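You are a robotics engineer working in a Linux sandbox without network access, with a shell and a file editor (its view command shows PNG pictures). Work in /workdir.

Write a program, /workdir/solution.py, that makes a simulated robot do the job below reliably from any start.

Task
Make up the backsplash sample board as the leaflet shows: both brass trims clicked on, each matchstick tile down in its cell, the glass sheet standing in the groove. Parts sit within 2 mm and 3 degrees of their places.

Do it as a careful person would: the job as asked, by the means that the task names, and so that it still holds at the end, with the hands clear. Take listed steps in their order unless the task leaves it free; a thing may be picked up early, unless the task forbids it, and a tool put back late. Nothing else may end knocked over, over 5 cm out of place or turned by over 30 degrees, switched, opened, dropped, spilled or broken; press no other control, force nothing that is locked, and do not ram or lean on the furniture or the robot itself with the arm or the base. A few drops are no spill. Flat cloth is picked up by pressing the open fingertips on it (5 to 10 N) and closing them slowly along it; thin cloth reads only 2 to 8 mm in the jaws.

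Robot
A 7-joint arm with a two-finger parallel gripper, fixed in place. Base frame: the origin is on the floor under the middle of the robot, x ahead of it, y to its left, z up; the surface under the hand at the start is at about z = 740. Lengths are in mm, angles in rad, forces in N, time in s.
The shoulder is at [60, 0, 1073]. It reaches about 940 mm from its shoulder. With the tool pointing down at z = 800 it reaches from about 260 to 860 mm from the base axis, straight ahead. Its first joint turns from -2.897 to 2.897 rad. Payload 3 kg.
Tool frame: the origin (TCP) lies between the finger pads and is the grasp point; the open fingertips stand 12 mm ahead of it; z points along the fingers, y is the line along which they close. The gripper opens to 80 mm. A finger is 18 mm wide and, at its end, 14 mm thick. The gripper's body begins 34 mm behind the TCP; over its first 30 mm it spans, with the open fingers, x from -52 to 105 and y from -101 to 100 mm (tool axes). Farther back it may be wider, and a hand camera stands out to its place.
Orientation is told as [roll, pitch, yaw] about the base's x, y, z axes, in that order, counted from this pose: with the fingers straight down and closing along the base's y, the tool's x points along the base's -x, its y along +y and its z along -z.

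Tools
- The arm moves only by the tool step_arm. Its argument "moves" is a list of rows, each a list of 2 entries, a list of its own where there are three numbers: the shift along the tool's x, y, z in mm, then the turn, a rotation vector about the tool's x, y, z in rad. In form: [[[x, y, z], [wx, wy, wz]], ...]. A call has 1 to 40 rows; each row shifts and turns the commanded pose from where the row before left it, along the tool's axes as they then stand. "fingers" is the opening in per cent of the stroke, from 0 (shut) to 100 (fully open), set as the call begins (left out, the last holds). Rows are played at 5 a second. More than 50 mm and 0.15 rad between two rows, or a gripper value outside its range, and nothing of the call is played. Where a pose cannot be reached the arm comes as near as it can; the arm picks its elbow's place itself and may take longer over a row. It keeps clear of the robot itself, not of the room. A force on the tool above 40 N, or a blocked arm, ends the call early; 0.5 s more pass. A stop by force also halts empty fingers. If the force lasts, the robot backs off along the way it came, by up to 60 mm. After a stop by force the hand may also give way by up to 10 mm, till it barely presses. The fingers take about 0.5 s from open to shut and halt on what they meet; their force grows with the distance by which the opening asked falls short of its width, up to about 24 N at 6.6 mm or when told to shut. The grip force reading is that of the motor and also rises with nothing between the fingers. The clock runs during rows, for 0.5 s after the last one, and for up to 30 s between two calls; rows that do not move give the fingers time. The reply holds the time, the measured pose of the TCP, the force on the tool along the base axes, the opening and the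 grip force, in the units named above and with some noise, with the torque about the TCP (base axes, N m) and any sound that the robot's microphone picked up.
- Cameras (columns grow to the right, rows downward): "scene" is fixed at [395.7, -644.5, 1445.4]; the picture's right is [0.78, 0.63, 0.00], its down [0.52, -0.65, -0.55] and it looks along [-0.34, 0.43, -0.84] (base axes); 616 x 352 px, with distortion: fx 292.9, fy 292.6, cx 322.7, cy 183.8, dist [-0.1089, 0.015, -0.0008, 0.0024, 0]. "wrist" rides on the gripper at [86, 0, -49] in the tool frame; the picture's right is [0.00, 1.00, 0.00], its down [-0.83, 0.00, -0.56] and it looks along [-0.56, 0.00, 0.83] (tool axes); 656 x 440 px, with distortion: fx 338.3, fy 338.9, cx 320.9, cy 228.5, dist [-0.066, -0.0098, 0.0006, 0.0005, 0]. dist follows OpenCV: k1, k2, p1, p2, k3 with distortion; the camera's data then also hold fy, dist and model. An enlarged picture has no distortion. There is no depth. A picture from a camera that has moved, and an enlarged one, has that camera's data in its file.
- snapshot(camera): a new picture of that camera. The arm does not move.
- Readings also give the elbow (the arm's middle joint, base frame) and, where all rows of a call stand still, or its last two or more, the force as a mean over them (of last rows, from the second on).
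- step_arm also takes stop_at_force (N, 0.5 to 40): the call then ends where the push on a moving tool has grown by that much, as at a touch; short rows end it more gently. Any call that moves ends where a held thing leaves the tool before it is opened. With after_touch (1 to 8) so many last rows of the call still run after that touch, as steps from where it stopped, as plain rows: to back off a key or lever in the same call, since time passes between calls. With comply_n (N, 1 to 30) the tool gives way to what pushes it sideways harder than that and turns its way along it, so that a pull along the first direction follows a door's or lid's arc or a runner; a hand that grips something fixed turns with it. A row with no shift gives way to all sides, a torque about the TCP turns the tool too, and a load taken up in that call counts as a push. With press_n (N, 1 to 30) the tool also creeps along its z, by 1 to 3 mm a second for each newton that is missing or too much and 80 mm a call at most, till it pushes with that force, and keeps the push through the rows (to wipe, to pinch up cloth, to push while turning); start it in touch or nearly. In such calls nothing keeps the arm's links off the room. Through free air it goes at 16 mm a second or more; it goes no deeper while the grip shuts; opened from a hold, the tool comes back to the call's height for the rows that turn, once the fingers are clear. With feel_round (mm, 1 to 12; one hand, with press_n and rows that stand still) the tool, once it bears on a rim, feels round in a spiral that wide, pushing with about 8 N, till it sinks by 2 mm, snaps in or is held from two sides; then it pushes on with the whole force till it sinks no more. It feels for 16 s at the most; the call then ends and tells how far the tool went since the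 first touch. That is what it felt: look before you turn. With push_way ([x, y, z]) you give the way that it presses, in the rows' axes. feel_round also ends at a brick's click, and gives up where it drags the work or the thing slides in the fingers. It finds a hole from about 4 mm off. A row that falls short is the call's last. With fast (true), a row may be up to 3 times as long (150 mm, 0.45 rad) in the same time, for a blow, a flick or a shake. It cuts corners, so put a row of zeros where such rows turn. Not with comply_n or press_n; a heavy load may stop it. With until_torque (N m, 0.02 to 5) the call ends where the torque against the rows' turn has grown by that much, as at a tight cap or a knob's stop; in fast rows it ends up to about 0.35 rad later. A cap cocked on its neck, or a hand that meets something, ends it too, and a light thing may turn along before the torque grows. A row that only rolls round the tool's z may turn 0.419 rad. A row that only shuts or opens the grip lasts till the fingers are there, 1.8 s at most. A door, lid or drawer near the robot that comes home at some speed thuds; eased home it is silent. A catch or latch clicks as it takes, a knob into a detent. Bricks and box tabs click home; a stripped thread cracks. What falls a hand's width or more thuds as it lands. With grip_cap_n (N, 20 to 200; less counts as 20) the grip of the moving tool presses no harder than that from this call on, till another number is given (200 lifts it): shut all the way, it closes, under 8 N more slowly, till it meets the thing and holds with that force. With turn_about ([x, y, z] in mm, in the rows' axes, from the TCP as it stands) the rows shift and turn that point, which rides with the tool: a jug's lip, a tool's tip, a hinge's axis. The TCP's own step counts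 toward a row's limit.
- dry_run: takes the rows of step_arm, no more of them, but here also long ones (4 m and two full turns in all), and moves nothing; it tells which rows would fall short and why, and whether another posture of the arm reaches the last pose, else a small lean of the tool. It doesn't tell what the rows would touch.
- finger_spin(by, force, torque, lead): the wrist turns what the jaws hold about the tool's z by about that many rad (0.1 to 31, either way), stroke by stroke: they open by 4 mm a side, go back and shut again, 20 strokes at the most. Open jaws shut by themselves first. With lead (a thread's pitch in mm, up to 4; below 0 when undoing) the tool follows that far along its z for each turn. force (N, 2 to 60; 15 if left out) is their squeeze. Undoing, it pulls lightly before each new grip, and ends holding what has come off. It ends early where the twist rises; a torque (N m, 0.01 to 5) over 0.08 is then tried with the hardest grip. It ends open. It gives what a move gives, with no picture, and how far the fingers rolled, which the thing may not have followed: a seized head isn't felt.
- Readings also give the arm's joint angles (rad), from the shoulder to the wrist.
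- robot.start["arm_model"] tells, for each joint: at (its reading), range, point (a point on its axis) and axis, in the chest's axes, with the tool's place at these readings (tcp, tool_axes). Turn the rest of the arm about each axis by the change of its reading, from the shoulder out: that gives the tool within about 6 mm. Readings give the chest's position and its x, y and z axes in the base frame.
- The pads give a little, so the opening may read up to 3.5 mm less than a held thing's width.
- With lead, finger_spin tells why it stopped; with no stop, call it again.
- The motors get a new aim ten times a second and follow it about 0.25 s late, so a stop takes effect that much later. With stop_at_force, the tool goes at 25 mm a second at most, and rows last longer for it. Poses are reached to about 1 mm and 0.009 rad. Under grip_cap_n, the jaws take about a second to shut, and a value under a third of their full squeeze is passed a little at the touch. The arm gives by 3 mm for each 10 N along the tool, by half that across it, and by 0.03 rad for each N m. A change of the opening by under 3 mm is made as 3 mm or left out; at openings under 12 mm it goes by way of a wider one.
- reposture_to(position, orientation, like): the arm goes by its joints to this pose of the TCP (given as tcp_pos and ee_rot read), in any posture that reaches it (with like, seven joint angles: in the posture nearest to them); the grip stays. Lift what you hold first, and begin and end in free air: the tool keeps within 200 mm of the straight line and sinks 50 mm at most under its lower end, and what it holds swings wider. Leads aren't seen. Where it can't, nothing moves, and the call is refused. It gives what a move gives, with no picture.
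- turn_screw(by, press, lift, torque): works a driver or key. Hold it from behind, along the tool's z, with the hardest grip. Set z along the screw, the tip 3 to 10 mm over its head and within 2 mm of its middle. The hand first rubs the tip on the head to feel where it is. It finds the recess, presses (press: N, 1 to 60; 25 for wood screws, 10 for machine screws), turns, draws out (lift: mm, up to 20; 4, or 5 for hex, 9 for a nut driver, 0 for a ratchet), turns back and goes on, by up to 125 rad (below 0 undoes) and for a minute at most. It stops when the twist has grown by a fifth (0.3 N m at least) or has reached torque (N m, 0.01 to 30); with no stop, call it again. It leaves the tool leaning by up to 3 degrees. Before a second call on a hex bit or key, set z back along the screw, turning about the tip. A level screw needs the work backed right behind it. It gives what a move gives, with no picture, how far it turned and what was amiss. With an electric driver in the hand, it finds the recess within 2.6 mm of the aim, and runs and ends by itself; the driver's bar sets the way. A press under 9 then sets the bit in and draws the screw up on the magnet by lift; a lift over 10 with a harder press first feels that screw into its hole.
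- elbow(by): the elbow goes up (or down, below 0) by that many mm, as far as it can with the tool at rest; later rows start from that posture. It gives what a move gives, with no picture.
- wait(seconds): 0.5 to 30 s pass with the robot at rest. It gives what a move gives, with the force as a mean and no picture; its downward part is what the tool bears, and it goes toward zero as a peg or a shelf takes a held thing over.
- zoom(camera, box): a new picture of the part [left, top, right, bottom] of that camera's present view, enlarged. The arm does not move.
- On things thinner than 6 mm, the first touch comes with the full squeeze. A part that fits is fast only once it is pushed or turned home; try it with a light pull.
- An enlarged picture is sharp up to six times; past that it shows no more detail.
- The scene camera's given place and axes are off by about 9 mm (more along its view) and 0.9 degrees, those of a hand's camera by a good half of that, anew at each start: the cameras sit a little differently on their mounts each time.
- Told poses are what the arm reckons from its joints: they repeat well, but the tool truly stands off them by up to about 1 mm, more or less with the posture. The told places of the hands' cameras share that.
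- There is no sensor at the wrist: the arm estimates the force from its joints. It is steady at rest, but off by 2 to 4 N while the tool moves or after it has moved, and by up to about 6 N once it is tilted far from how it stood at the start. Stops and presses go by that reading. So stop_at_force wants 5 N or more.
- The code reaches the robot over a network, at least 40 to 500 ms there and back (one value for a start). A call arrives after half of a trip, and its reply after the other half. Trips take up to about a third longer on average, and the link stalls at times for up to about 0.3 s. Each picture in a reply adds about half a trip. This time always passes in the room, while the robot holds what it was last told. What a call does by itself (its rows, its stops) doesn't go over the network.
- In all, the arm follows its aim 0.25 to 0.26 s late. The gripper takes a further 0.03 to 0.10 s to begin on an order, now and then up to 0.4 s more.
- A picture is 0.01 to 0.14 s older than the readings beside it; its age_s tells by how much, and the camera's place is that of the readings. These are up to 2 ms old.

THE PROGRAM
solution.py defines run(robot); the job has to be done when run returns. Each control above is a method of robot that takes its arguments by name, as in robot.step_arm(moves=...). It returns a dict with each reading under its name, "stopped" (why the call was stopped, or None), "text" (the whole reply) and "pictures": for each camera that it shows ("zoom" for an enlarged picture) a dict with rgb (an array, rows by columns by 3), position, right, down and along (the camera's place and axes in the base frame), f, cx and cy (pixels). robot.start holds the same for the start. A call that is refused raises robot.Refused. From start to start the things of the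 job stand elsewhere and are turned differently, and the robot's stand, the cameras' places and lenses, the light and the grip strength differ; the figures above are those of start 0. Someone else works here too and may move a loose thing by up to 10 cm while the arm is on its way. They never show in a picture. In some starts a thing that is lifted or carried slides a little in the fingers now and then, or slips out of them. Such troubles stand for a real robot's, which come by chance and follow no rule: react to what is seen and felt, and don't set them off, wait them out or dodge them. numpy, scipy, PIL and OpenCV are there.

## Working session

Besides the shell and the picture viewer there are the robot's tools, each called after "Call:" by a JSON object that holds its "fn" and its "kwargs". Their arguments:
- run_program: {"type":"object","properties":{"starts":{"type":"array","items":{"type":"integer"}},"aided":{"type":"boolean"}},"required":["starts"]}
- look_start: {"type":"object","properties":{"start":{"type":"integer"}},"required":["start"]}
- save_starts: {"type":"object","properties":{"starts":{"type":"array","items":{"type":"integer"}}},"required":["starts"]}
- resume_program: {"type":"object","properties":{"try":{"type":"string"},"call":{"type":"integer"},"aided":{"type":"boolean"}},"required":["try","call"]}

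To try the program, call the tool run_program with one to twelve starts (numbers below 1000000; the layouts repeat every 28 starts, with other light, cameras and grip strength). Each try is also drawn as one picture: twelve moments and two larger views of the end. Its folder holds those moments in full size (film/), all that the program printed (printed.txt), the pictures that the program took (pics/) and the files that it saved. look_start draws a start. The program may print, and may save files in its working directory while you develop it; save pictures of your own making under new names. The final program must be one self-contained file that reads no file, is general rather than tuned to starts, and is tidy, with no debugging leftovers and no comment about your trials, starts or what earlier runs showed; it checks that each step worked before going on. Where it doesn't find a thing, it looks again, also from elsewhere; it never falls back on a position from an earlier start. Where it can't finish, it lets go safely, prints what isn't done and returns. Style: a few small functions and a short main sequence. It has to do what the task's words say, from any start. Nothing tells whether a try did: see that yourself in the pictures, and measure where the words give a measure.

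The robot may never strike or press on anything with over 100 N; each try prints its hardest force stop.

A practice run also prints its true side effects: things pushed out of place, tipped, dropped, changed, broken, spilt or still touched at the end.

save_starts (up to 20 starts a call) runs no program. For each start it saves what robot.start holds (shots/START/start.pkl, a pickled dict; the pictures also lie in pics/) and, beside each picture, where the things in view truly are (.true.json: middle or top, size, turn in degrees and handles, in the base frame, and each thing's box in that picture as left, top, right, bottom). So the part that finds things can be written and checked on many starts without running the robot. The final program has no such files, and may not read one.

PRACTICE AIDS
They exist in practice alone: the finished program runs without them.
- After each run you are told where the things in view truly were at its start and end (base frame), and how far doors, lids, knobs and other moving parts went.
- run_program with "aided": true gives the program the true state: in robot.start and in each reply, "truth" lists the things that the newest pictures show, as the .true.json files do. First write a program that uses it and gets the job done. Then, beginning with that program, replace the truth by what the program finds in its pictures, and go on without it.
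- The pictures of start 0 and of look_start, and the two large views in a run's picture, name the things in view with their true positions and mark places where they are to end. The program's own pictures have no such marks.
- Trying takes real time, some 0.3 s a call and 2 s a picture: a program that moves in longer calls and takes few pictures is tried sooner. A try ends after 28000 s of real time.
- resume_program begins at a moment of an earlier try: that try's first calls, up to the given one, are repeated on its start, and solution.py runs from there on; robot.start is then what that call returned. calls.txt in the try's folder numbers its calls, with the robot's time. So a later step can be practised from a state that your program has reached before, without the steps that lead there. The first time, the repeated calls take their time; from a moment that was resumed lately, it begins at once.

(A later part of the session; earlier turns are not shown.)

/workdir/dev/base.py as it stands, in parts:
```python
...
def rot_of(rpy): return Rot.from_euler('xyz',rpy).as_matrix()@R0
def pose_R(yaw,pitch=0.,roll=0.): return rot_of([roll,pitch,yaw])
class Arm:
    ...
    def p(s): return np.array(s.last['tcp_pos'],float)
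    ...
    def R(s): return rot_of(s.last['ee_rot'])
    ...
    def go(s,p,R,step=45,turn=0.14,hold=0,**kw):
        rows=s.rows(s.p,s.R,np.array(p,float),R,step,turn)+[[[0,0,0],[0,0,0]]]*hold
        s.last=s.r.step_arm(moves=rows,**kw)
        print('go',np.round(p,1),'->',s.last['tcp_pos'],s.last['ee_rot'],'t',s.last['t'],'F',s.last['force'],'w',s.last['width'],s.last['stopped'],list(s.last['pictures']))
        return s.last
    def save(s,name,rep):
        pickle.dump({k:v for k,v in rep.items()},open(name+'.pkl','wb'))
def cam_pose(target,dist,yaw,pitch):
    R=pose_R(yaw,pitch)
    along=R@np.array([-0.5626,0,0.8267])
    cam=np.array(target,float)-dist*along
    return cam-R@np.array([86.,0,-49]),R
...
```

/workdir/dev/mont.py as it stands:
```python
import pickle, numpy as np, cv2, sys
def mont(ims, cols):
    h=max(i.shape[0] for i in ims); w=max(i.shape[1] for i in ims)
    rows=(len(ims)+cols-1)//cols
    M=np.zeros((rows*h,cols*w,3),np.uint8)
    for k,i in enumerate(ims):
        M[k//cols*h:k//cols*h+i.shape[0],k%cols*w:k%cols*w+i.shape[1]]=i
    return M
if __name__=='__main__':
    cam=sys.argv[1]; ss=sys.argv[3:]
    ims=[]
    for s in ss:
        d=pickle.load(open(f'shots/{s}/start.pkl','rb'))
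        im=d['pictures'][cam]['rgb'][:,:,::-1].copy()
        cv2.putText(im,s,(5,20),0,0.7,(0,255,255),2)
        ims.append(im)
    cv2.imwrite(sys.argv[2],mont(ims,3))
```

View /workdir/v/a.png

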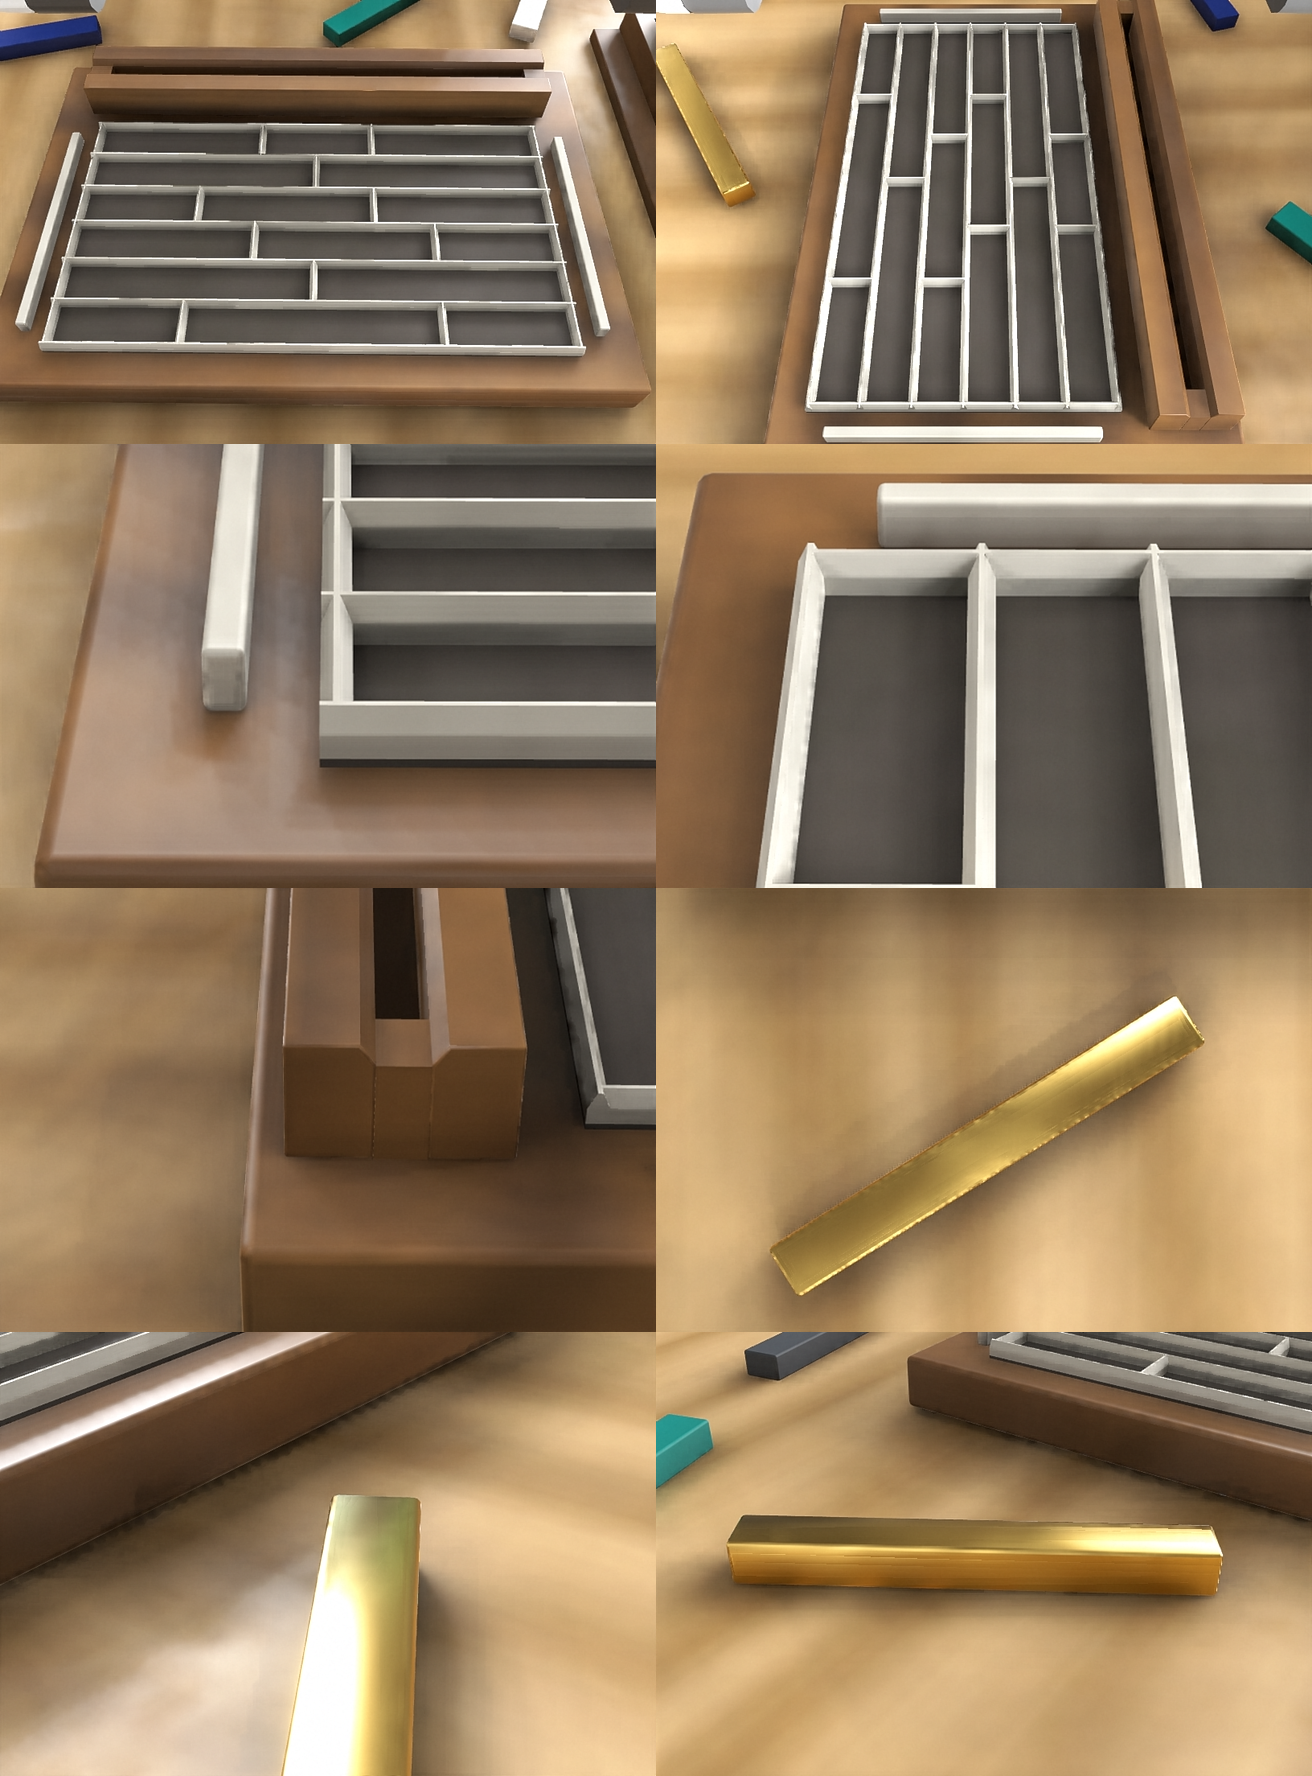

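View /workdir/v/b.png

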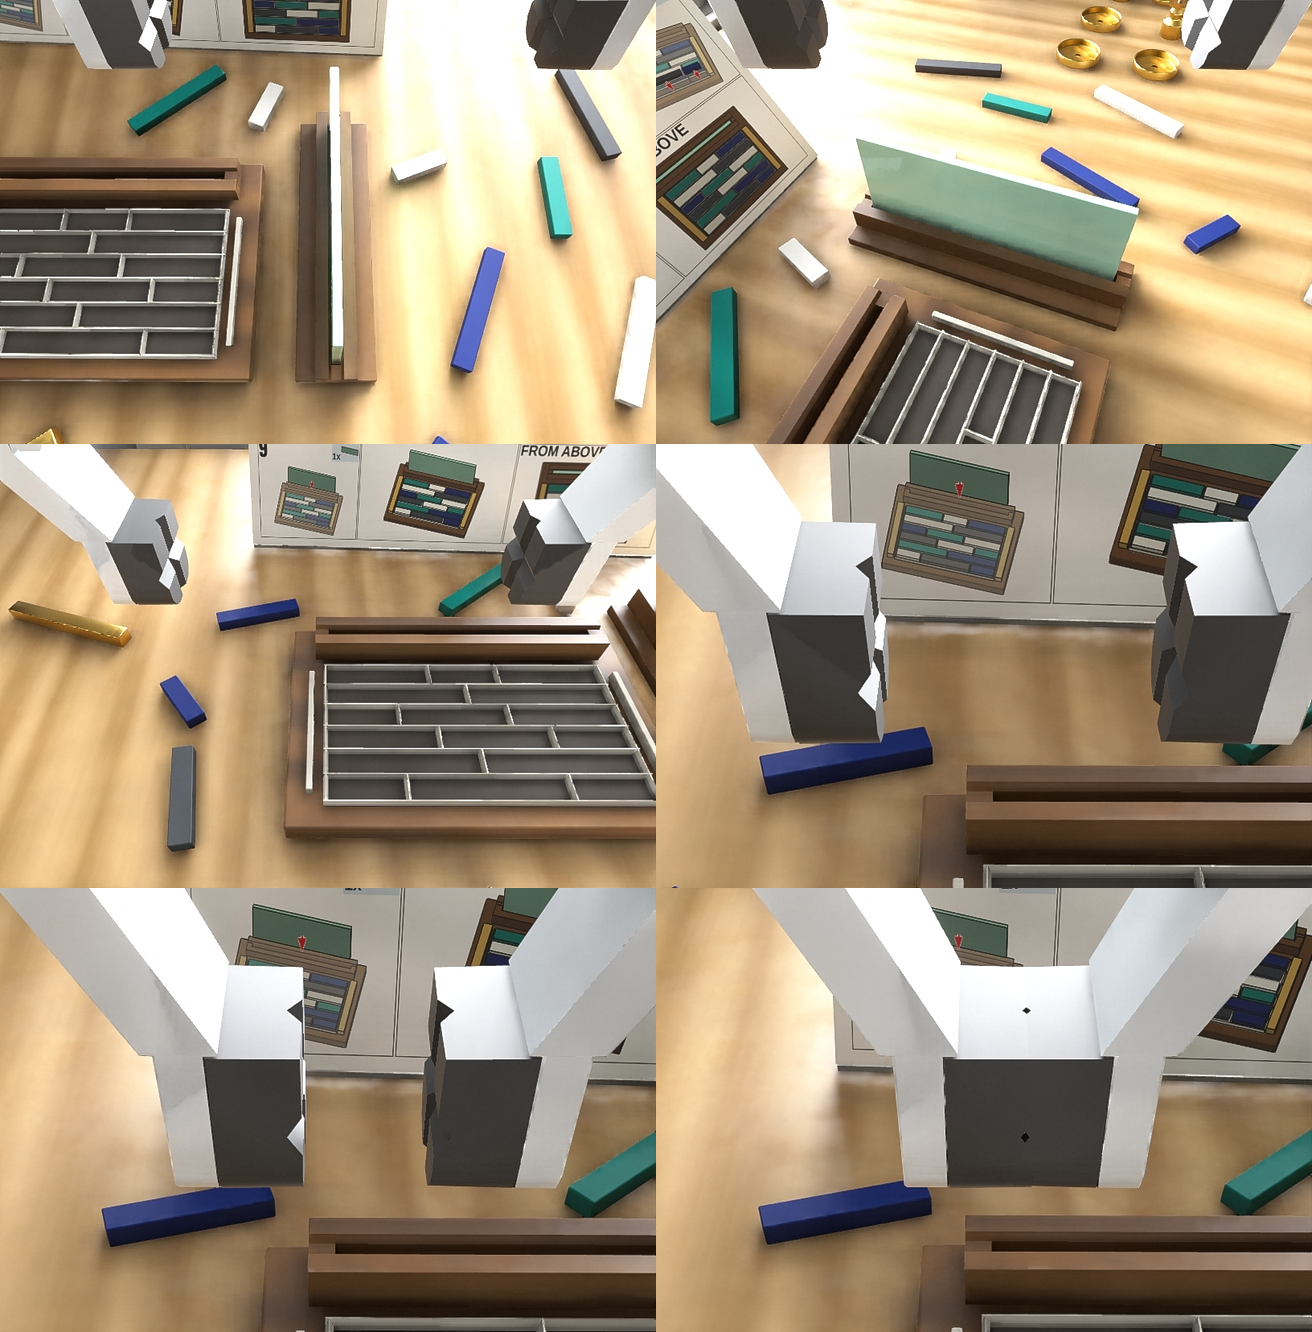

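```bash
cd /workdir; python3 - <<'E'
import sys,pickle; sys.path.insert(0,'dev')
from base import *
np.set_printoptions(precision=4,suppress=True,linewidth=150)
D=pickle.load(open('runs/005_start0/data.pkl','rb'))
for d in D:
    s=d['state'];p=d['pic'];R=rot_of(s['ee_rot'])
    print(d['name'],(R.T@(p['position']-s['tcp_pos'])).round(2),R.T@p['along'],R.T@p['right'],p['f'],p['rgb'].shape)
import json
for s in range(0,8):
    d=pickle.load(open(f'shots/{s}/start.pkl','rb')); p=d['pictures']['wrist'];R=rot_of(d['ee_rot'])
    print((R.T@(p['position']-d['tcp_pos'])).round(2),R.T@p['along'],R.T@p['right'])
# far tiles
for s in range(28):
    T={}
    for c in ('scene','wrist'):
        for t in json.load(open(f'shots/{s}/pics/000_{c}.true.json'))['things']: T[tuple(t['centre'])]=t
    out=[]
    for t in T.values():
        c=np.array(t['centre'][:2])-[60,0]; r=np.hypot(*c); rel=(t['yaw']-np.degrees(np.arctan2(c[1],c[0]))+90)%180-90
        if r>785 or r<300: out.append((int(r),int(t['size'][0]),int(rel)))
    print(s,sorted(out))
E
```

```text
board [ 85.8   -0.4  -49.26] [-0.5631  0.0001  0.8264] [0.0015 1.     0.0009] 659.5 (444, 656, 3)
board [ 85.25  -0.39 -49.26] [-0.5616  0.0003  0.8274] [0.0014 1.     0.0005] 659.5 (444, 656, 3)
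board [ 85.88  -0.56 -49.35] [-0.5617  0.0011  0.8274] [ 0.0019  1.     -0.    ] 659.5 (444, 656, 3)
board [ 86.15  -0.23 -49.4 ] [-0.5619 -0.0007  0.8273] [-0.0002  1.      0.0008] 659.5 (444, 656, 3)
board [ 85.37  -0.16 -49.58] [-0.5621  0.0011  0.8271] [ 0.0019  1.     -0.    ] 659.5 (444, 656, 3)
board [ 85.1    0.04 -49.13] [-0.5614  0.0003  0.8276] [ 0.0003  1.     -0.0001] 659.5 (444, 656, 3)
board [ 85.8    0.58 -49.1 ] [-0.5625  0.0013  0.8267] [ 0.0021  1.     -0.0002] 659.5 (444, 656, 3)
rail [ 85.2   -0.4  -49.17] [-0.5616  0.0015  0.8273] [ 0.0015  1.     -0.0009] 2023.8 (444, 656, 3)
rail [ 86.14  -0.47 -49.16] [-0.5621  0.0013  0.8271] [ 0.0012  1.     -0.0007] 2023.8 (444, 656, 3)
groove [ 85.55   0.62 -49.29] [-0.563   0.0021  0.8265] [ 0.0022  1.     -0.001 ] 1685.7 (444, 656, 3)
trim [ 85.81  -0.19 -49.43] [-0.5628  0.0002  0.8266] [0.0004 1.     0.0001] 832.4 (444, 656, 3)
trim [ 85.38  -0.01 -48.8 ] [-0.5617  0.0022  0.8273] [ 0.0018  1.0001 -0.0013] 1345.8 (444, 656, 3)
trim [ 85.52  -0.45 -49.08] [-0.5619  0.0008  0.8273] [ 0.0006  1.     -0.0005] 832.4 (444, 656, 3)
glass [ 85.92  -0.1  -49.34] [-0.562   0.      0.8272] [0.0016 1.     0.0011] 482.4 (444, 656, 3)
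glass [ 85.37   0.31 -49.41] [-0.5614  0.0005  0.8275] [0.0012 1.     0.0002] 482.4 (444, 656, 3)
fingers [ 85.6   -0.33 -49.4 ] [-0.562   0.0003  0.8272] [ 0.0007  1.     -0.    ] 425.6 (444, 656, 3)
fingers [ 85.35  -0.13 -49.37] [-0.5624  0.0005  0.8268] [ 0.0004  1.     -0.0003] 888.5 (444, 656, 3)
fingers [ 85.5   -0.3  -49.24] [-0.5625  0.0005  0.8268] [0.002  1.     0.0007] 888.5 (444, 656, 3)
fingers [ 85.6   -0.2  -49.04] [-0.5622  0.0005  0.8271] [0.0018 1.     0.0006] 888.5 (444, 656, 3)
[ 85.3   -0.12 -49.4 ] [-0.5626  0.0014  0.8267] [ 0.0021  1.     -0.0003]
[ 86.7   -0.13 -49.57] [-0.5619  0.0007  0.8271] [-0.001   1.     -0.0014]
[ 85.9  -0.9 -49.3] [-0.5612  0.0016  0.8277] [ 0.0016  1.     -0.0008]
[ 87.    0.1 -49.2] [-0.5622  0.0018  0.8271] [ 0.0013  1.     -0.0013]
[ 86.4  -0.5 -49.2] [-0.5627  0.0009  0.8267] [0.0022 1.     0.0006]
[ 86.5  -0.7 -49.4] [-0.5625 -0.0004  0.8268] [0.0001 1.     0.0005]
[ 86.   -0.9 -49.5] [-0.5634  0.0029  0.8263] [ 0.0006  1.     -0.0031]
[ 85.8   1.  -49.5] [-0.562  -0.001   0.8272] [-0.0014  1.      0.0003]
0 [(809, 100, 46)]
1 [(814, 100, 36), (863, 74, -25)]
2 [(281, 48, 65)]
3 [(802, 74, -38), (870, 100, 60)]
4 [(223, 48, -27), (299, 74, 47), (813, 48, 26)]
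5 [(797, 100, -85), (872, 100, 89)]
6 []
7 [(793, 100, -39), (816, 74, 9)]
8 [(820, 74, -67)]
9 [(817, 74, 89), (842, 100, 68)]
10 [(825, 100, 55), (831, 74, 80)]
11 [(795, 74, 49), (840, 48, -20), (840, 48, 20), (857, 74, 50), (859, 100, -14)]
12 [(786, 100, 88)]
13 [(799, 74, -23)]
14 [(880, 100, -11)]
15 [(241, 48, -68), (270, 100, 33)]
16 [(785, 74, -49), (789, 100, 6)]
17 [(812, 74, -46), (824, 100, 24), (825, 74, 70)]
18 [(797, 100, 43), (860, 74, 14), (867, 100, -58)]
19 [(787, 74, -32), (802, 100, -15), (815, 100, -49), (883, 74, -79)]
20 []
21 [(829, 100, -69)]
22 [(806, 100, -30), (850, 100, -24)]
23 [(805, 48, -9)]
24 [(834, 100, -80)]
25 [(788, 48, 79), (830, 48, 25), (849, 74, 69), (878, 100, 7)]
26 [(284, 74, -5), (824, 48, -83), (830, 74, 66)]
27 [(813, 74, -4)]
```

```bash
cd /workdir; cat > dev/fit1.py <<'E'
import sys,pickle; sys.path.insert(0,'dev')
from base import *
from scipy.optimize import least_squares
from scipy.ndimage import gaussian_filter1d
np.set_printoptions(precision=3,suppress=True,linewidth=150)
D=pickle.load(open('runs/005_start0/data.pkl','rb'))
ROWS=[(3,2,3),(4,4),(2,3,3),(3,3,2),(4,4),(2,4,2)]
MA=np.array([[0,1,0],[-0.5622*0+-0.8270,0,-0.5622],[-0.5622,0,0.8270]]).T; MP=np.array([85.7,0,-49.3])
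mode=sys.argv[1]
def cam(d,m):
    p=d['pic']
    if mode=='cam': A=np.c_[p['right'],p['down'],p['along']]; c=p['position']
    else:
        R=rot_of(d['state']['ee_rot']); A=R@MA; c=d['state']['tcp_pos']+R@MP
    return c+A@m[:3], A@Rot.from_rotvec(m[3:6]/100).as_matrix()
def proj(d,m,P):
    c,A=cam(d,m); q=(P-c)@A; p=d['pic']; f=p['f']*(1+m[6]/100)
    return np.stack([f*q[...,0]/q[...,2]+p['cx'],f*q[...,1]/q[...,2]+p['cy']],-1)
def model(g):
    pu,pv,hw,hs,hr,hw2,hs2,hr2=g
    P=[];T=[];N=[]
    for r,row in enumerate(ROWS):
        xc=(2.5-r)*pv; u=0
        for n in row:
            y1=(4-u)*pu; y0=(4-u-n)*pu; u+=n
            for s in (1,-1):
                for t in np.linspace(.2,.8,n*2):
                    y=y0+(y1-y0)*t; x=xc+s*pv/2
                    P.append([[x-s*hw,y,0],[x-s*hw,y,hs],[x,y,hr]]);T.append([0,1,0]);N.append([-s,0,0])
                y=y1 if s>0 else y0
                for dx in (-2,2):
                    P.append([[xc+dx,y-s*hw2,0],[xc+dx,y-s*hw2,hs2],[xc+dx,y,hr2]]);T.append([1,0,0]);N.append([0,-s,0])
    return np.array(P),np.array(T,float),np.array(N,float)
def world(b,P,vec=False):
    R=Rot.from_euler('z',b[3]/100).as_matrix(); return P@R.T+(0 if vec else b[:3])
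def measure(d,x,reach):
    m,b,g=x[:7],x[7:11],x[11:]
    P,T,N=model(g); P=world(b,P);T=world(b,T,1);N=world(b,N,1)
    p=proj(d,m,P); t=proj(d,m,P[:,0]+T)-p[:,0]; t/=np.linalg.norm(t,axis=1)[:,None]
    n=t[:,::-1]*[1,-1]; n*=np.sign(np.sum(n*(proj(d,m,P[:,0]+N)-p[:,0]),1))[:,None]
    k=np.argmax(np.einsum('ijk,ik->ij',p,n),1); i=np.arange(len(p)); p=p[i,k]
    sc=d['pic']['f']/np.linalg.norm(b[:3]-cam(d,m)[0])
    s=np.arange(-reach*sc-2,reach*sc+2.1,.5); a=np.arange(-2,3)
    G=p[:,None,None]+s[None,:,None,None]*n[:,None,None]+a[None,None,:,None]*t[:,None,None]
    im=np.log(d['pic']['rgb'].mean(2).astype(np.float32)+10)
    pr=cv2.remap(im,G.reshape(len(p),-1,2).astype(np.float32),None,cv2.INTER_LINEAR,borderValue=np.nan).reshape(G.shape[:3]).mean(2)
    ok=np.isfinite(pr).all(1); pr=np.nan_to_num(pr)
    dv=-gaussian_filter1d(pr,1.2,axis=1,order=1)
    j=np.argmax(dv[:,1:-1],1)+1; a,bb,c=dv[i,j-1],dv[i,j],dv[i,j+1]
    off=s[j]+.25*(a-c)/np.minimum(a-2*bb+c,-1e-9)
    ok&=(bb>0.02)&(bb>=a)&(bb>=c)
    return i[ok],k[ok],n[ok],(p+off[:,None]*n)[ok],sc
def resid(x,views,obs):
    m,b,g=x[:7],x[7:11],x[11:]; P=world(b,model(g)[0]); out=[]
    for d,(i,k,n,q,sc) in zip(views,obs): out.append(np.sum((proj(d,m,P[i,k])-q)*n,1)/sc)
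    return out
# per-view coarse start
x=np.r_[np.zeros(7),583,-5,757,0,26,19,1.4,4,7,1.4,4,6]
views=D[:7]
xs=[]
for d in views:
    best=None
    for dx in range(-9,10,3):
        for dy in range(-9,10,3):
            y=x.copy(); y[7]+=dx;y[8]+=dy
            o=measure(d,y,2); 
            im=d['pic']['rgb'].mean(2).astype(np.float32)
            P=world(y[7:11],model(y[11:])[0][:,2]); p=proj(d,y[:7],P).astype(np.float32)
            v=cv2.remap(im,p[None],None,cv2.INTER_LINEAR).mean()
            if best is None or v>best[0]: best=(v,y)
    y=best[1]
    for reach in (4,2,1.5):
        o=measure(d,y,reach)
        def f(b): z=y.copy(); z[7:11]=b; return resid(z,[d],[o])[0]
        y[7:11]=least_squares(f,y[7:11],loss='cauchy',f_scale=.3).x
    print(y[7:11],np.median(np.abs(f(y[7:11]))),len(o[0])); xs.append(y)
obs=[measure(d,y,1.5) for d,y in zip(views,xs)]
pri=np.r_[np.ones(6)*.01,1e3*0+float(sys.argv[2]),np.zeros(4),np.ones(8)*.02]; x0=x.copy()
for it in range(4):
    x=least_squares(lambda z:np.r_[np.concatenate(resid(z,views,obs)),(z-x0)*pri],x,loss='soft_l1',f_scale=.2).x
    print(x[:7],x[7:11],x[11:],[round(np.median(np.abs(r)),2) for r in resid(x,views,obs)])
    obs=[measure(d,x,1.2) for d in views]
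for d,o in zip(views,obs):
    def f(b): z=x.copy(); z[7:11]=b; return resid(z,[d],[o])[0]
    b=least_squares(f,x[7:11],loss='cauchy',f_scale=.2).x; print(b-x[7:11],np.median(np.abs(f(b))))
pickle.dump(x,open('dev/x0.pkl','wb'))
E
python3 dev/fit1.py tcp 0.01; python3 dev/fit1.py cam 0.01
```

```text
[583.151  -4.808 753.461  -0.429] 0.1289340846722024 256
[587.079  -5.077 755.685  -0.631] 0.2762424865591603 256
[589.92   -0.271 755.824  -0.654] 0.11592954131203563 253
[588.228   4.937 755.403  -0.482] 0.14573592999246848 256
[581.136  -5.799 754.406  -0.545] 0.09229622004023097 245
[587.529  -5.502 757.343  -0.605] 0.18312116352994826 249
[576.89   -3.697 754.797  -0.645] 0.13273370734812923 240
[  5.596   0.727 -18.158   0.466   0.098  -0.033  -0.984] [582.014   0.978 762.547  -0.477] [27.191 19.816  1.644  2.913  5.687  1.78   2.006  5.107] [np.float64(0.08), np.float64(0.08), np.float64(0.09), np.float64(0.06), np.float64(0.11), np.float64(0.09), np.float64(0.08)]
[  5.505   0.779 -10.585   0.478   0.081   0.053  -0.883] [582.36    0.695 762.321  -0.569] [26.511 19.324  1.61   2.81   5.452  1.752  1.683  5.063] [np.float64(0.08), np.float64(0.08), np.float64(0.07), np.float64(0.06), np.float64(0.1), np.float64(0.11), np.float64(0.08)]
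[  5.477   0.714 -10.943   0.457   0.09    0.047  -0.767] [582.356   0.689 762.321  -0.562] [26.511 19.326  1.61   2.816  5.434  1.757  1.455  5.14 ] [np.float64(0.08), np.float64(0.09), np.float64(0.06), np.float64(0.07), np.float64(0.1), np.float64(0.11), np.float64(0.07)]
[  5.48    0.71  -11.006   0.456   0.089   0.046  -0.763] [582.353   0.692 762.323  -0.561] [26.515 19.329  1.611  2.816  5.435  1.759  1.431  5.143] [np.float64(0.08), np.float64(0.09), np.float64(0.06), np.float64(0.07), np.float64(0.1), np.float64(0.11), np.float64(0.07)]
[-0.018  0.33  -0.064  0.073] 0.04613730679444632
[-0.116  0.098  0.107 -0.064] 0.06672003444462389
[ 0.047 -0.089  0.043  0.002] 0.04393542484031487
[-0.038  0.131 -0.423  0.077] 0.045292028971686646
[ 0.128  0.097 -0.193 -0.083] 0.047377174231340795
[-0.106 -0.385  0.032 -0.048] 0.06339595736734002
[-0.077 -0.17  -0.167 -0.089] 0.044645399830173974
[583.355  -5.182 753.463  -0.254] 0.1304754768644013 256
[587.375  -5.377 755.528  -0.486] 0.27265782786047843 256
[589.872  -0.653 755.743  -0.447] 0.11279183430851587 253
[588.686   4.385 755.432  -0.501] 0.14247444534111658 256
[581.48   -5.954 754.567  -0.378] 0.09356424489033471 245
[588.012  -5.389 757.137  -0.582] 0.20910567472131397 250
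[577.866  -3.739 754.641  -0.442] 0.12994690208394521 240
[ 4.06   0.669 -5.975  0.286  0.438 -0.387 -0.471] [583.192  -0.017 762.235   0.095] [25.985 18.977  1.633  2.096  5.417  1.605  2.468  5.299] [np.float64(0.05), np.float64(0.05), np.float64(0.08), np.float64(0.04), np.float64(0.04), np.float64(0.06), np.float64(0.05)]
[ 4.044  0.658 -5.946  0.283  0.442 -0.36  -0.371] [583.206  -0.026 762.248   0.066] [25.958 18.957  1.635  2.089  5.375  1.622  2.23   5.329] [np.float64(0.05), np.float64(0.06), np.float64(0.08), np.float64(0.04), np.float64(0.05), np.float64(0.06), np.float64(0.05)]
[ 4.04   0.593 -6.732  0.262  0.446 -0.362 -0.318] [583.177  -0.004 762.273   0.069] [26.012 18.997  1.64   2.072  5.377  1.634  2.079  5.377] [np.float64(0.05), np.float64(0.05), np.float64(0.08), np.float64(0.04), np.float64(0.05), np.float64(0.06), np.float64(0.05)]
[ 4.056  0.599 -6.359  0.263  0.439 -0.356 -0.32 ] [583.194  -0.017 762.261   0.061] [25.98  18.975  1.638  2.071  5.371  1.629  2.094  5.373] [np.float64(0.05), np.float64(0.05), np.float64(0.08), np.float64(0.04), np.float64(0.05), np.float64(0.06), np.float64(0.05)]
[-0.001  0.183 -0.195  0.037] 0.03893746075054326
[ 0.066 -0.02  -0.094 -0.031] 0.053218344145818094
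[-0.05  -0.051  0.019  0.043] 0.06033961654354762
[ 0.014  0.049 -0.1   -0.039] 0.03506989530735593
[-0.035 -0.017  0.121 -0.033] 0.041479951748519275
[-0.06  -0.078  0.042 -0.038] 0.04828103368629002
[-0.014  0.016 -0.223  0.015] 0.0413380881331759
```

```bash
cd /workdir; cat dev/base.py > solution.py; cat >> solution.py <<'E'
def run(robot):
    a=Arm(robot)
    def show(tag,r): a.last=r; print(tag,r['t'],r['tcp_pos'],r['ee_rot'],r['force'],r['width'],r['grasp_force'],r['stopped'])
    Z=[[0,0,0],[0,0,0]]
    a.go([583,0,830],pose_R(-np.pi/2))
    for i in range(3): show('wait',robot.wait(seconds=.5))
    for i in range(3): show('zero',robot.step_arm(moves=[Z]))
    for i in range(4): show('y+.3',robot.step_arm(moves=[[[0,.3,0],[0,0,0]]]))
    for i in range(4): show('y-.3',robot.step_arm(moves=[[[0,-.3,0],[0,0,0]]]))
    for i in range(3): show('rz',robot.step_arm(moves=[[[0,0,0],[0,0,.003]]]))
    for i in range(2):
        show('down30',robot.step_arm(moves=[[[0,0,10],[0,0,0]]]*3)); show('wait',robot.wait(seconds=.5))
        show('up30',robot.step_arm(moves=[[[0,0,-10],[0,0,0]]]*3)); show('wait',robot.wait(seconds=.5))
    for i in range(2):
        show('down30s',robot.step_arm(moves=[[[0,0,3],[0,0,0]]]*10+[Z]*3)); show('wait',robot.wait(seconds=.5))
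        show('up30s',robot.step_arm(moves=[[[0,0,-3],[0,0,0]]]*10+[Z]*3)); show('wait',robot.wait(seconds=.5))
    R=pose_R(0)
    a.go([450,-100,800],R,fingers=0)
    a.go([450,-100,760],R)
    show('touch',robot.step_arm(moves=[[[0,0,1],[0,0,0]]]*15,stop_at_force=6))
    show('wait',robot.wait(seconds=.5))
    show('zero',robot.step_arm(moves=[Z]*3))
    for i in range(4): show('down1',robot.step_arm(moves=[[[0,0,1],[0,0,0]],Z,Z]))
    for i in range(6): show('up1',robot.step_arm(moves=[[[0,0,-1],[0,0,0]],Z,Z]))
    a.go([450,-100,830],R,fingers=40)
    R=pose_R(np.radians(81))
    a.go([451,246,830],R); a.go([451,246,757],R,step=20,hold=2)
    show('shut',robot.step_arm(moves=[Z],fingers=0))
    a.go([451,246,800],R,step=20)
    a.save('hold',robot.zoom(camera='wrist',box=[160,180,480,440]))
    a.go([583+47.5,65,810],pose_R(np.pi/2),hold=2)
    a.save('hold2',robot.zoom(camera='wrist',box=[160,180,480,440]))
    a.save('hold3',robot.snapshot(camera='wrist'))
    a.save('sc',robot.zoom(camera='scene',box=[470,80,616,240]))
    a.go([583+47.5,65,790],pose_R(np.pi/2),hold=2)
    show('touch',robot.step_arm(moves=[[[0,0,1],[0,0,0]]]*15,stop_at_force=6))
    show('wait',robot.wait(seconds=.5))
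    a.save('hold4',robot.zoom(camera='wrist',box=[160,180,480,440]))
    show('open',robot.step_arm(moves=[Z],fingers=25))
    show('up',robot.step_arm(moves=[[[0,0,-15],[0,0,0]]]*2))
    a.save('hold5',robot.zoom(camera='wrist',box=[160,120,480,380]))
E
cat > dev/short.py <<'E'
E
```

```text
(no output)
```

Call:
{"fn": "run_program", "kwargs": {"starts": [0]}}

```text
start 0: the program ran to its end; ended at 109 s after 66 calls; force stops 0; side effects: none; picture: runs/006_start0/film.png
truly, at the start (base frame, mm): medium matchstick tile middle [451.0, 246.0, 745.0], turned 81.0 degrees; short matchstick tile middle [690.0, -265.0, 745.0], turned 112.0 degrees; medium matchstick tile middle [722.0, 166.0, 745.0], turned 106.0 degrees; long matchstick tile middle [541.0, -422.0, 745.0], turned -23.0 degrees; long matchstick tile middle [361.0, 382.0, 745.0], turned 173.0 degrees; short matchstick tile middle [620.0, 216.0, 745.0], turned -143.0 degrees; medium matchstick tile middle [661.0, -379.0, 745.0], turned -1.0 degrees; medium matchstick tile middle [362.0, -273.0, 745.0], turned -108.0 degrees; medium matchstick tile middle [539.0, 200.0, 745.0], turned -171.0 degrees; medium matchstick tile middle [547.0, 418.0, 745.0], turned 162.0 degrees; short matchstick tile middle [427.0, 163.0, 745.0], turned 16.0 degrees; long matchstick tile middle [761.0, -44.0, 745.0], turned -49.0 degrees; long matchstick tile middle [565.0, -303.0, 745.0], turned -22.0 degrees; short matchstick tile middle [753.0, -127.0, 745.0], turned -21.0 degrees; long matchstick tile middle [749.0, -424.0, 745.0], turned 15.0 degrees; short matchstick tile middle [453.0, -278.0, 745.0], turned 51.0 degrees
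truly, at the end (base frame, mm): medium matchstick tile middle [630.0, 65.0, 766.0], turned 90.0 degrees; short matchstick tile middle [690.0, -265.0, 745.0], turned 112.0 degrees; medium matchstick tile middle [722.0, 166.0, 745.0], turned 106.0 degrees; long matchstick tile middle [541.0, -422.0, 745.0], turned -23.0 degrees; long matchstick tile middle [361.0, 382.0, 745.0], turned 173.0 degrees; short matchstick tile middle [620.0, 216.0, 745.0], turned -143.0 degrees; medium matchstick tile middle [661.0, -379.0, 745.0], turned -1.0 degrees; medium matchstick tile middle [362.0, -273.0, 745.0], turned -108.0 degrees; medium matchstick tile middle [539.0, 200.0, 745.0], turned -171.0 degrees; medium matchstick tile middle [547.0, 418.0, 745.0], turned 162.0 degrees; short matchstick tile middle [427.0, 163.0, 745.0], turned 16.0 degrees; long matchstick tile middle [761.0, -44.0, 745.0], turned -49.0 degrees; long matchstick tile middle [565.0, -303.0, 745.0], turned -22.0 degrees; short matchstick tile middle [753.0, -127.0, 745.0], turned -21.0 degrees; long matchstick tile middle [749.0, -424.0, 745.0], turned 15.0 degrees; short matchstick tile middle [453.0, -278.0, 745.0], turned 51.0 degrees
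02, -0.004] t 62.2 F [0.1, -0.4, 0.6] w 0.0 None []
touch 65.2 [450.0, -100.6, 752.8] [0.0, 0.002, -0.005] [0.4, -0.7, 1.3] 0.0 19.3 stopped in row 10: the force on the tool changed by as much as was asked; the commanded pose now lies on the row's line, as far along as the tool got
wait 66.7 [450.1, -100.6, 752.8] [0.0, 0.002, -0.005] [0.3, -0.7, 1.2] 0.0 18.7 None
zero 68.3 [450.1, -100.6, 752.8] [0.0, 0.002, -0.005] [0.3, -0.7, 1.2] 0.0 18.3 None
down1 69.9 [450.1, -100.6, 752.8] [0.0, 0.0, -0.005] [-0.5, -0.4, 4.0] 0.0 19.0 None
down1 71.5 [450.1, -100.6, 752.8] [0.0, 0.0, -0.005] [-1.5, -0.1, 6.9] 0.0 18.2 None
down1 73.2 [450.1, -100.6, 752.8] [0.0, 0.0, -0.005] [-2.4, -0.1, 9.6] 0.0 18.9 None
down1 74.7 [450.1, -100.6, 752.8] [0.0, 0.0, -0.005] [-3.1, 0.2, 12.4] 0.0 18.6 None
up1 76.3 [450.1, -100.6, 752.8] [0.0, 0.0, -0.005] [-2.3, -0.1, 9.6] 0.0 18.8 None
up1 77.9 [450.1, -100.6, 752.8] [0.0, 0.0, -0.005] [-1.5, -0.3, 6.9] 0.0 18.9 None
up1 79.5 [450.1, -100.6, 752.8] [0.0, 0.0, -0.005] [-0.6, -0.4, 4.2] 0.0 18.3 None
up1 81.1 [450.1, -100.6, 752.8] [0.0, 0.002, -0.005] [0.1, -0.6, 1.4] 0.0 18.9 None
up1 82.7 [450.3, -100.3, 753.5] [0.0, 0.002, -0.005] [0.0, -0.8, 1.0] 0.0 18.8 None
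up1 84.4 [450.2, -100.5, 754.4] [0.0, 0.002, -0.005] [0.6, -0.4, 0.6] 0.0 18.8 None
go [ 450 -100  830] -> [449.5, -100.0, 829.6] [0.0, 0.0, 0.004] t 85.8 F [0.3, -0.5, -0.2] w 31.9 None []
go [451 246 830] -> [451.5, 246.5, 829.3] [0.004, 0.002, 1.414] t 89.2 F [0.7, -0.8, 0.7] w 31.9 None []
go [451 246 757] -> [451.8, 245.9, 757.1] [-0.002, -0.002, 1.412] t 91.4 F [-0.3, -0.5, 1.6] w 31.9 None []
shut 92.8 [451.8, 245.8, 757.1] [-0.002, -0.002, 1.412] [-0.3, -0.4, 1.6] 14.1 23.7 None
go [451 246 800] -> [450.4, 246.1, 799.9] [-0.002, -0.002, 1.412] t 94.5 F [-0.8, 0.6, 0.3] w 14.1 None []
go [630.5  65.  810. ] -> [630.9, 64.7, 810.6] [0.002, 0.0, 1.569] t 97.9 F [0.9, -0.4, 1.2] w 14.1 None []
go [630.5  65.  790. ] -> [630.2, 66.3, 790.5] [0.0, 0.0, 1.578] t 101.7 F [0.7, 0.3, 3.4] w 14.1 None []
touch 103.3 [629.9, 66.0, 790.6] [0.002, 0.0, 1.578] [-0.7, -0.5, 1.8] 14.1 23.8 stopped in row 3: the force on the tool changed by as much as was asked; the commanded pose now lies on the row's line, as far along as the tool got
wait 104.8 [630.2, 66.1, 790.5] [0.002, 0.0, 1.578] [0.1, -0.6, 1.0] 14.1 24.1 None
open 106.8 [630.2, 66.2, 790.6] [0.002, 0.0, 1.578] [-0.6, 0.1, 1.5] 19.9 0.1 None
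up 108.3 [630.6, 65.4, 820.2] [0.002, 0.0, 1.578] [0.3, 0.3, 0.5] 19.9 0.0 None
```

```bash
cd /workdir; R=$(ls -d runs/*/ | tail -1); cat $R/printed.txt | head -42; python3 - $R <<'E'
import cv2,sys,pickle
sys.path.insert(0,'dev')
from mont import mont
ims=[list(pickle.load(open(sys.argv[1]+n+'.pkl','rb'))['pictures'].values())[0]['rgb'][:,:,::-1] for n in ('hold','hold2','hold3','sc','hold4','hold5')]
cv2.imwrite('v/a.png',mont(ims,3))
E
```

```text
go [583   0 830] -> [583.9, 0.8, 829.5] [-0.004, -0.002, -1.573] t 3.2 F [0.4, 0.3, 2.2] w 80.0 None []
wait 4.7 [583.5, 0.7, 829.7] [0.0, -0.002, -1.569] [0.5, 0.1, 1.6] 80.0 0.1 None
wait 6.2 [583.5, 0.7, 829.6] [-0.002, -0.002, -1.569] [0.5, 0.1, 1.7] 80.0 0.1 None
wait 7.7 [583.5, 0.7, 829.6] [0.0, -0.002, -1.569] [0.5, 0.0, 1.6] 80.0 0.1 None
zero 8.9 [583.5, 0.7, 829.6] [-0.002, -0.002, -1.569] [0.5, 0.1, 1.6] 80.0 0.1 None
zero 10.1 [583.5, 0.7, 829.6] [-0.002, -0.002, -1.569] [0.6, 0.1, 1.6] 80.0 0.0 None
zero 11.3 [583.5, 0.7, 829.6] [-0.002, -0.002, -1.569] [0.5, 0.2, 1.6] 80.0 0.1 None
y+.3 12.5 [583.5, 0.7, 829.6] [-0.002, -0.002, -1.569] [0.6, 0.1, 1.6] 80.0 0.1 None
y+.3 13.6 [583.5, 0.7, 829.6] [-0.002, -0.002, -1.569] [0.5, 0.1, 1.6] 80.0 0.1 None
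y+.3 14.9 [583.5, 0.7, 829.6] [-0.002, -0.002, -1.569] [0.6, 0.1, 1.6] 80.0 0.1 None
y+.3 16.1 [584.9, 0.0, 829.9] [0.0, -0.002, -1.569] [0.4, 0.4, 1.8] 80.0 0.1 None
y-.3 17.4 [584.5, 0.2, 829.7] [-0.002, -0.002, -1.567] [0.2, -0.2, 0.4] 80.0 0.0 None
y-.3 18.6 [584.2, 0.5, 829.3] [-0.002, -0.002, -1.569] [1.2, -0.7, 0.8] 80.0 0.1 None
y-.3 19.8 [584.2, 0.5, 829.4] [-0.002, -0.002, -1.569] [1.2, -0.7, 0.8] 80.0 0.0 None
y-.3 20.9 [582.9, 0.6, 829.4] [0.0, -0.002, -1.569] [0.8, 0.3, 1.0] 80.0 0.0 None
rz 22.1 [582.9, 0.6, 829.4] [-0.002, -0.002, -1.569] [0.9, 0.3, 0.9] 80.0 0.1 None
rz 23.3 [582.9, 0.6, 829.4] [-0.002, -0.002, -1.578] [0.8, -0.1, 0.2] 80.0 0.1 None
rz 24.5 [582.9, 0.6, 829.4] [-0.002, -0.002, -1.578] [0.8, -0.2, 0.0] 80.0 0.0 None
down30 26.1 [583.4, 0.7, 799.8] [0.0, -0.002, -1.578] [0.9, 0.2, 2.1] 80.0 0.0 None
wait 27.7 [583.4, 0.7, 799.5] [0.0, -0.002, -1.578] [1.4, -0.3, 1.7] 80.0 0.1 None
up30 29.3 [582.8, 0.3, 830.1] [-0.002, -0.002, -1.578] [1.1, -0.1, -0.4] 80.0 0.1 None
wait 30.9 [583.0, 0.3, 830.0] [-0.002, -0.002, -1.578] [1.1, -0.2, -0.3] 80.0 0.1 None
down30 32.5 [583.3, 0.4, 799.8] [-0.002, -0.002, -1.578] [0.7, -0.6, 0.8] 80.0 0.0 None
wait 34.0 [583.2, 0.4, 799.9] [0.0, -0.002, -1.578] [0.7, -0.5, 0.8] 80.0 0.1 None
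up30 35.6 [582.9, 0.6, 830.0] [-0.002, -0.002, -1.576] [0.1, -0.4, 0.8] 80.0 0.1 None
wait 37.1 [582.9, 0.4, 829.9] [-0.002, -0.002, -1.578] [0.1, -0.4, 0.8] 80.0 0.1 None
down30s 40.6 [583.5, 0.3, 799.6] [-0.002, -0.002, -1.578] [0.1, -0.2, 1.5] 80.0 0.0 None
wait 42.2 [583.5, 0.2, 799.6] [-0.002, -0.002, -1.578] [0.1, -0.2, 1.4] 80.0 0.1 None
up30s 45.7 [583.4, 0.1, 829.8] [-0.002, -0.002, -1.578] [-0.4, -0.3, 0.8] 80.0 0.2 None
wait 47.3 [583.4, 0.2, 829.8] [-0.002, -0.002, -1.578] [-0.4, -0.3, 0.8] 80.0 0.1 None
down30s 50.9 [583.3, 0.0, 799.7] [0.0, -0.002, -1.578] [0.9, -1.3, 0.3] 80.0 0.1 None
wait 52.4 [583.3, 0.1, 799.6] [-0.002, -0.002, -1.578] [0.9, -1.4, 0.3] 80.0 0.0 None
up30s 56.1 [583.4, 0.4, 829.8] [-0.002, -0.002, -1.578] [1.1, -0.5, 0.5] 80.0 0.1 None
wait 57.6 [583.4, 0.5, 829.8] [-0.002, -0.002, -1.578] [1.0, -0.6, 0.5] 80.0 0.0 None
go [ 450 -100  800] -> [449.4, -99.8, 799.6] [0.005, -0.007, 0.0] t 61.0 F [0.9, -0.2, 0.9] w 0.0 None []
go [ 450 -100  760] -> [450.1, -100.0, 760.3] [0.0, 0.002, -0.004] t 62.2 F [0.1, -0.4, 0.6] w 0.0 None []
touch 65.2 [450.0, -100.6, 752.8] [0.0, 0.002, -0.005] [0.4, -0.7, 1.3] 0.0 19.3 stopped in row 10: the force on the tool changed by as much as was asked; the commanded pose now lies on the row's line, as far along as the tool got
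wait 66.7 [450.1, -100.6, 752.8] [0.0, 0.002, -0.005] [0.3, -0.7, 1.2] 0.0 18.7 None
zero 68.3 [450.1, -100.6, 752.8] [0.0, 0.002, -0.005] [0.3, -0.7, 1.2] 0.0 18.3 None
down1 69.9 [450.1, -100.6, 752.8] [0.0, 0.0, -0.005] [-0.5, -0.4, 4.0] 0.0 19.0 None
down1 71.5 [450.1, -100.6, 752.8] [0.0, 0.0, -0.005] [-1.5, -0.1, 6.9] 0.0 18.2 None
down1 73.2 [450.1, -100.6, 752.8] [0.0, 0.0, -0.005] [-2.4, -0.1, 9.6] 0.0 18.9 None
```

View /workdir/v/a.png

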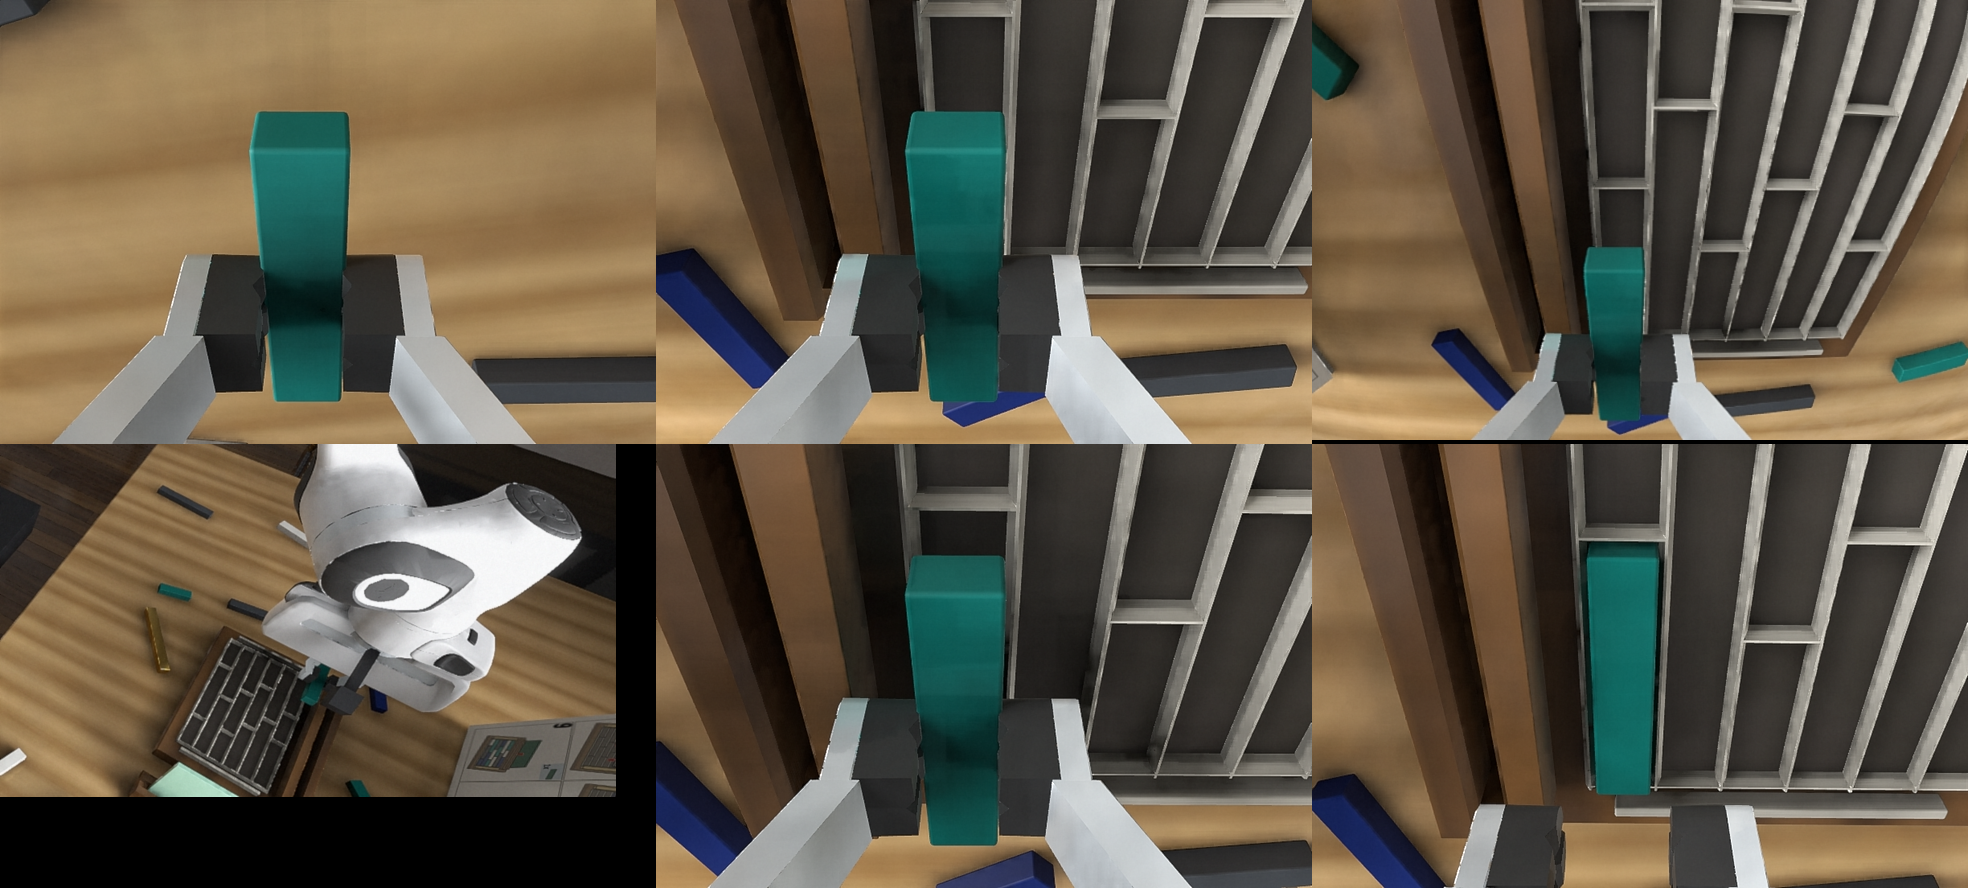

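```bash
cd /workdir; cat dev/base.py > solution.py; cat >> solution.py <<'E'
def run(robot):
    a=Arm(robot); seen={}
    def look(p,R):
        a.go(p,R); r=robot.snapshot(camera='wrist')
        for t in r['truth']:
            if 'tile' not in t['name']: seen[str(t)]=1
    look(*cam_pose([520,20,750],220,0,0.598))
    look(*cam_pose([600,-150,750],260,0,0.598))
    look(*cam_pose([900,-20,820],400,0,-0.45))
    look(*cam_pose([600,-600,750],400,-0.8,0.1))
    for s in seen: print(s)
    a.go([500,0,900],pose_R(0))
    for rows in ([[[-200,0,100],[0,0,0]]],[[[-200,0,100],[0,0,0]],[[-200,0,0],[0,0,0]]],[[[0,0,0],[0,0,2.5]]],[[[280,0,130],[0,0,0]]]):
        print(robot.dry_run(moves=rows))
E
```

```text
(no output)
```

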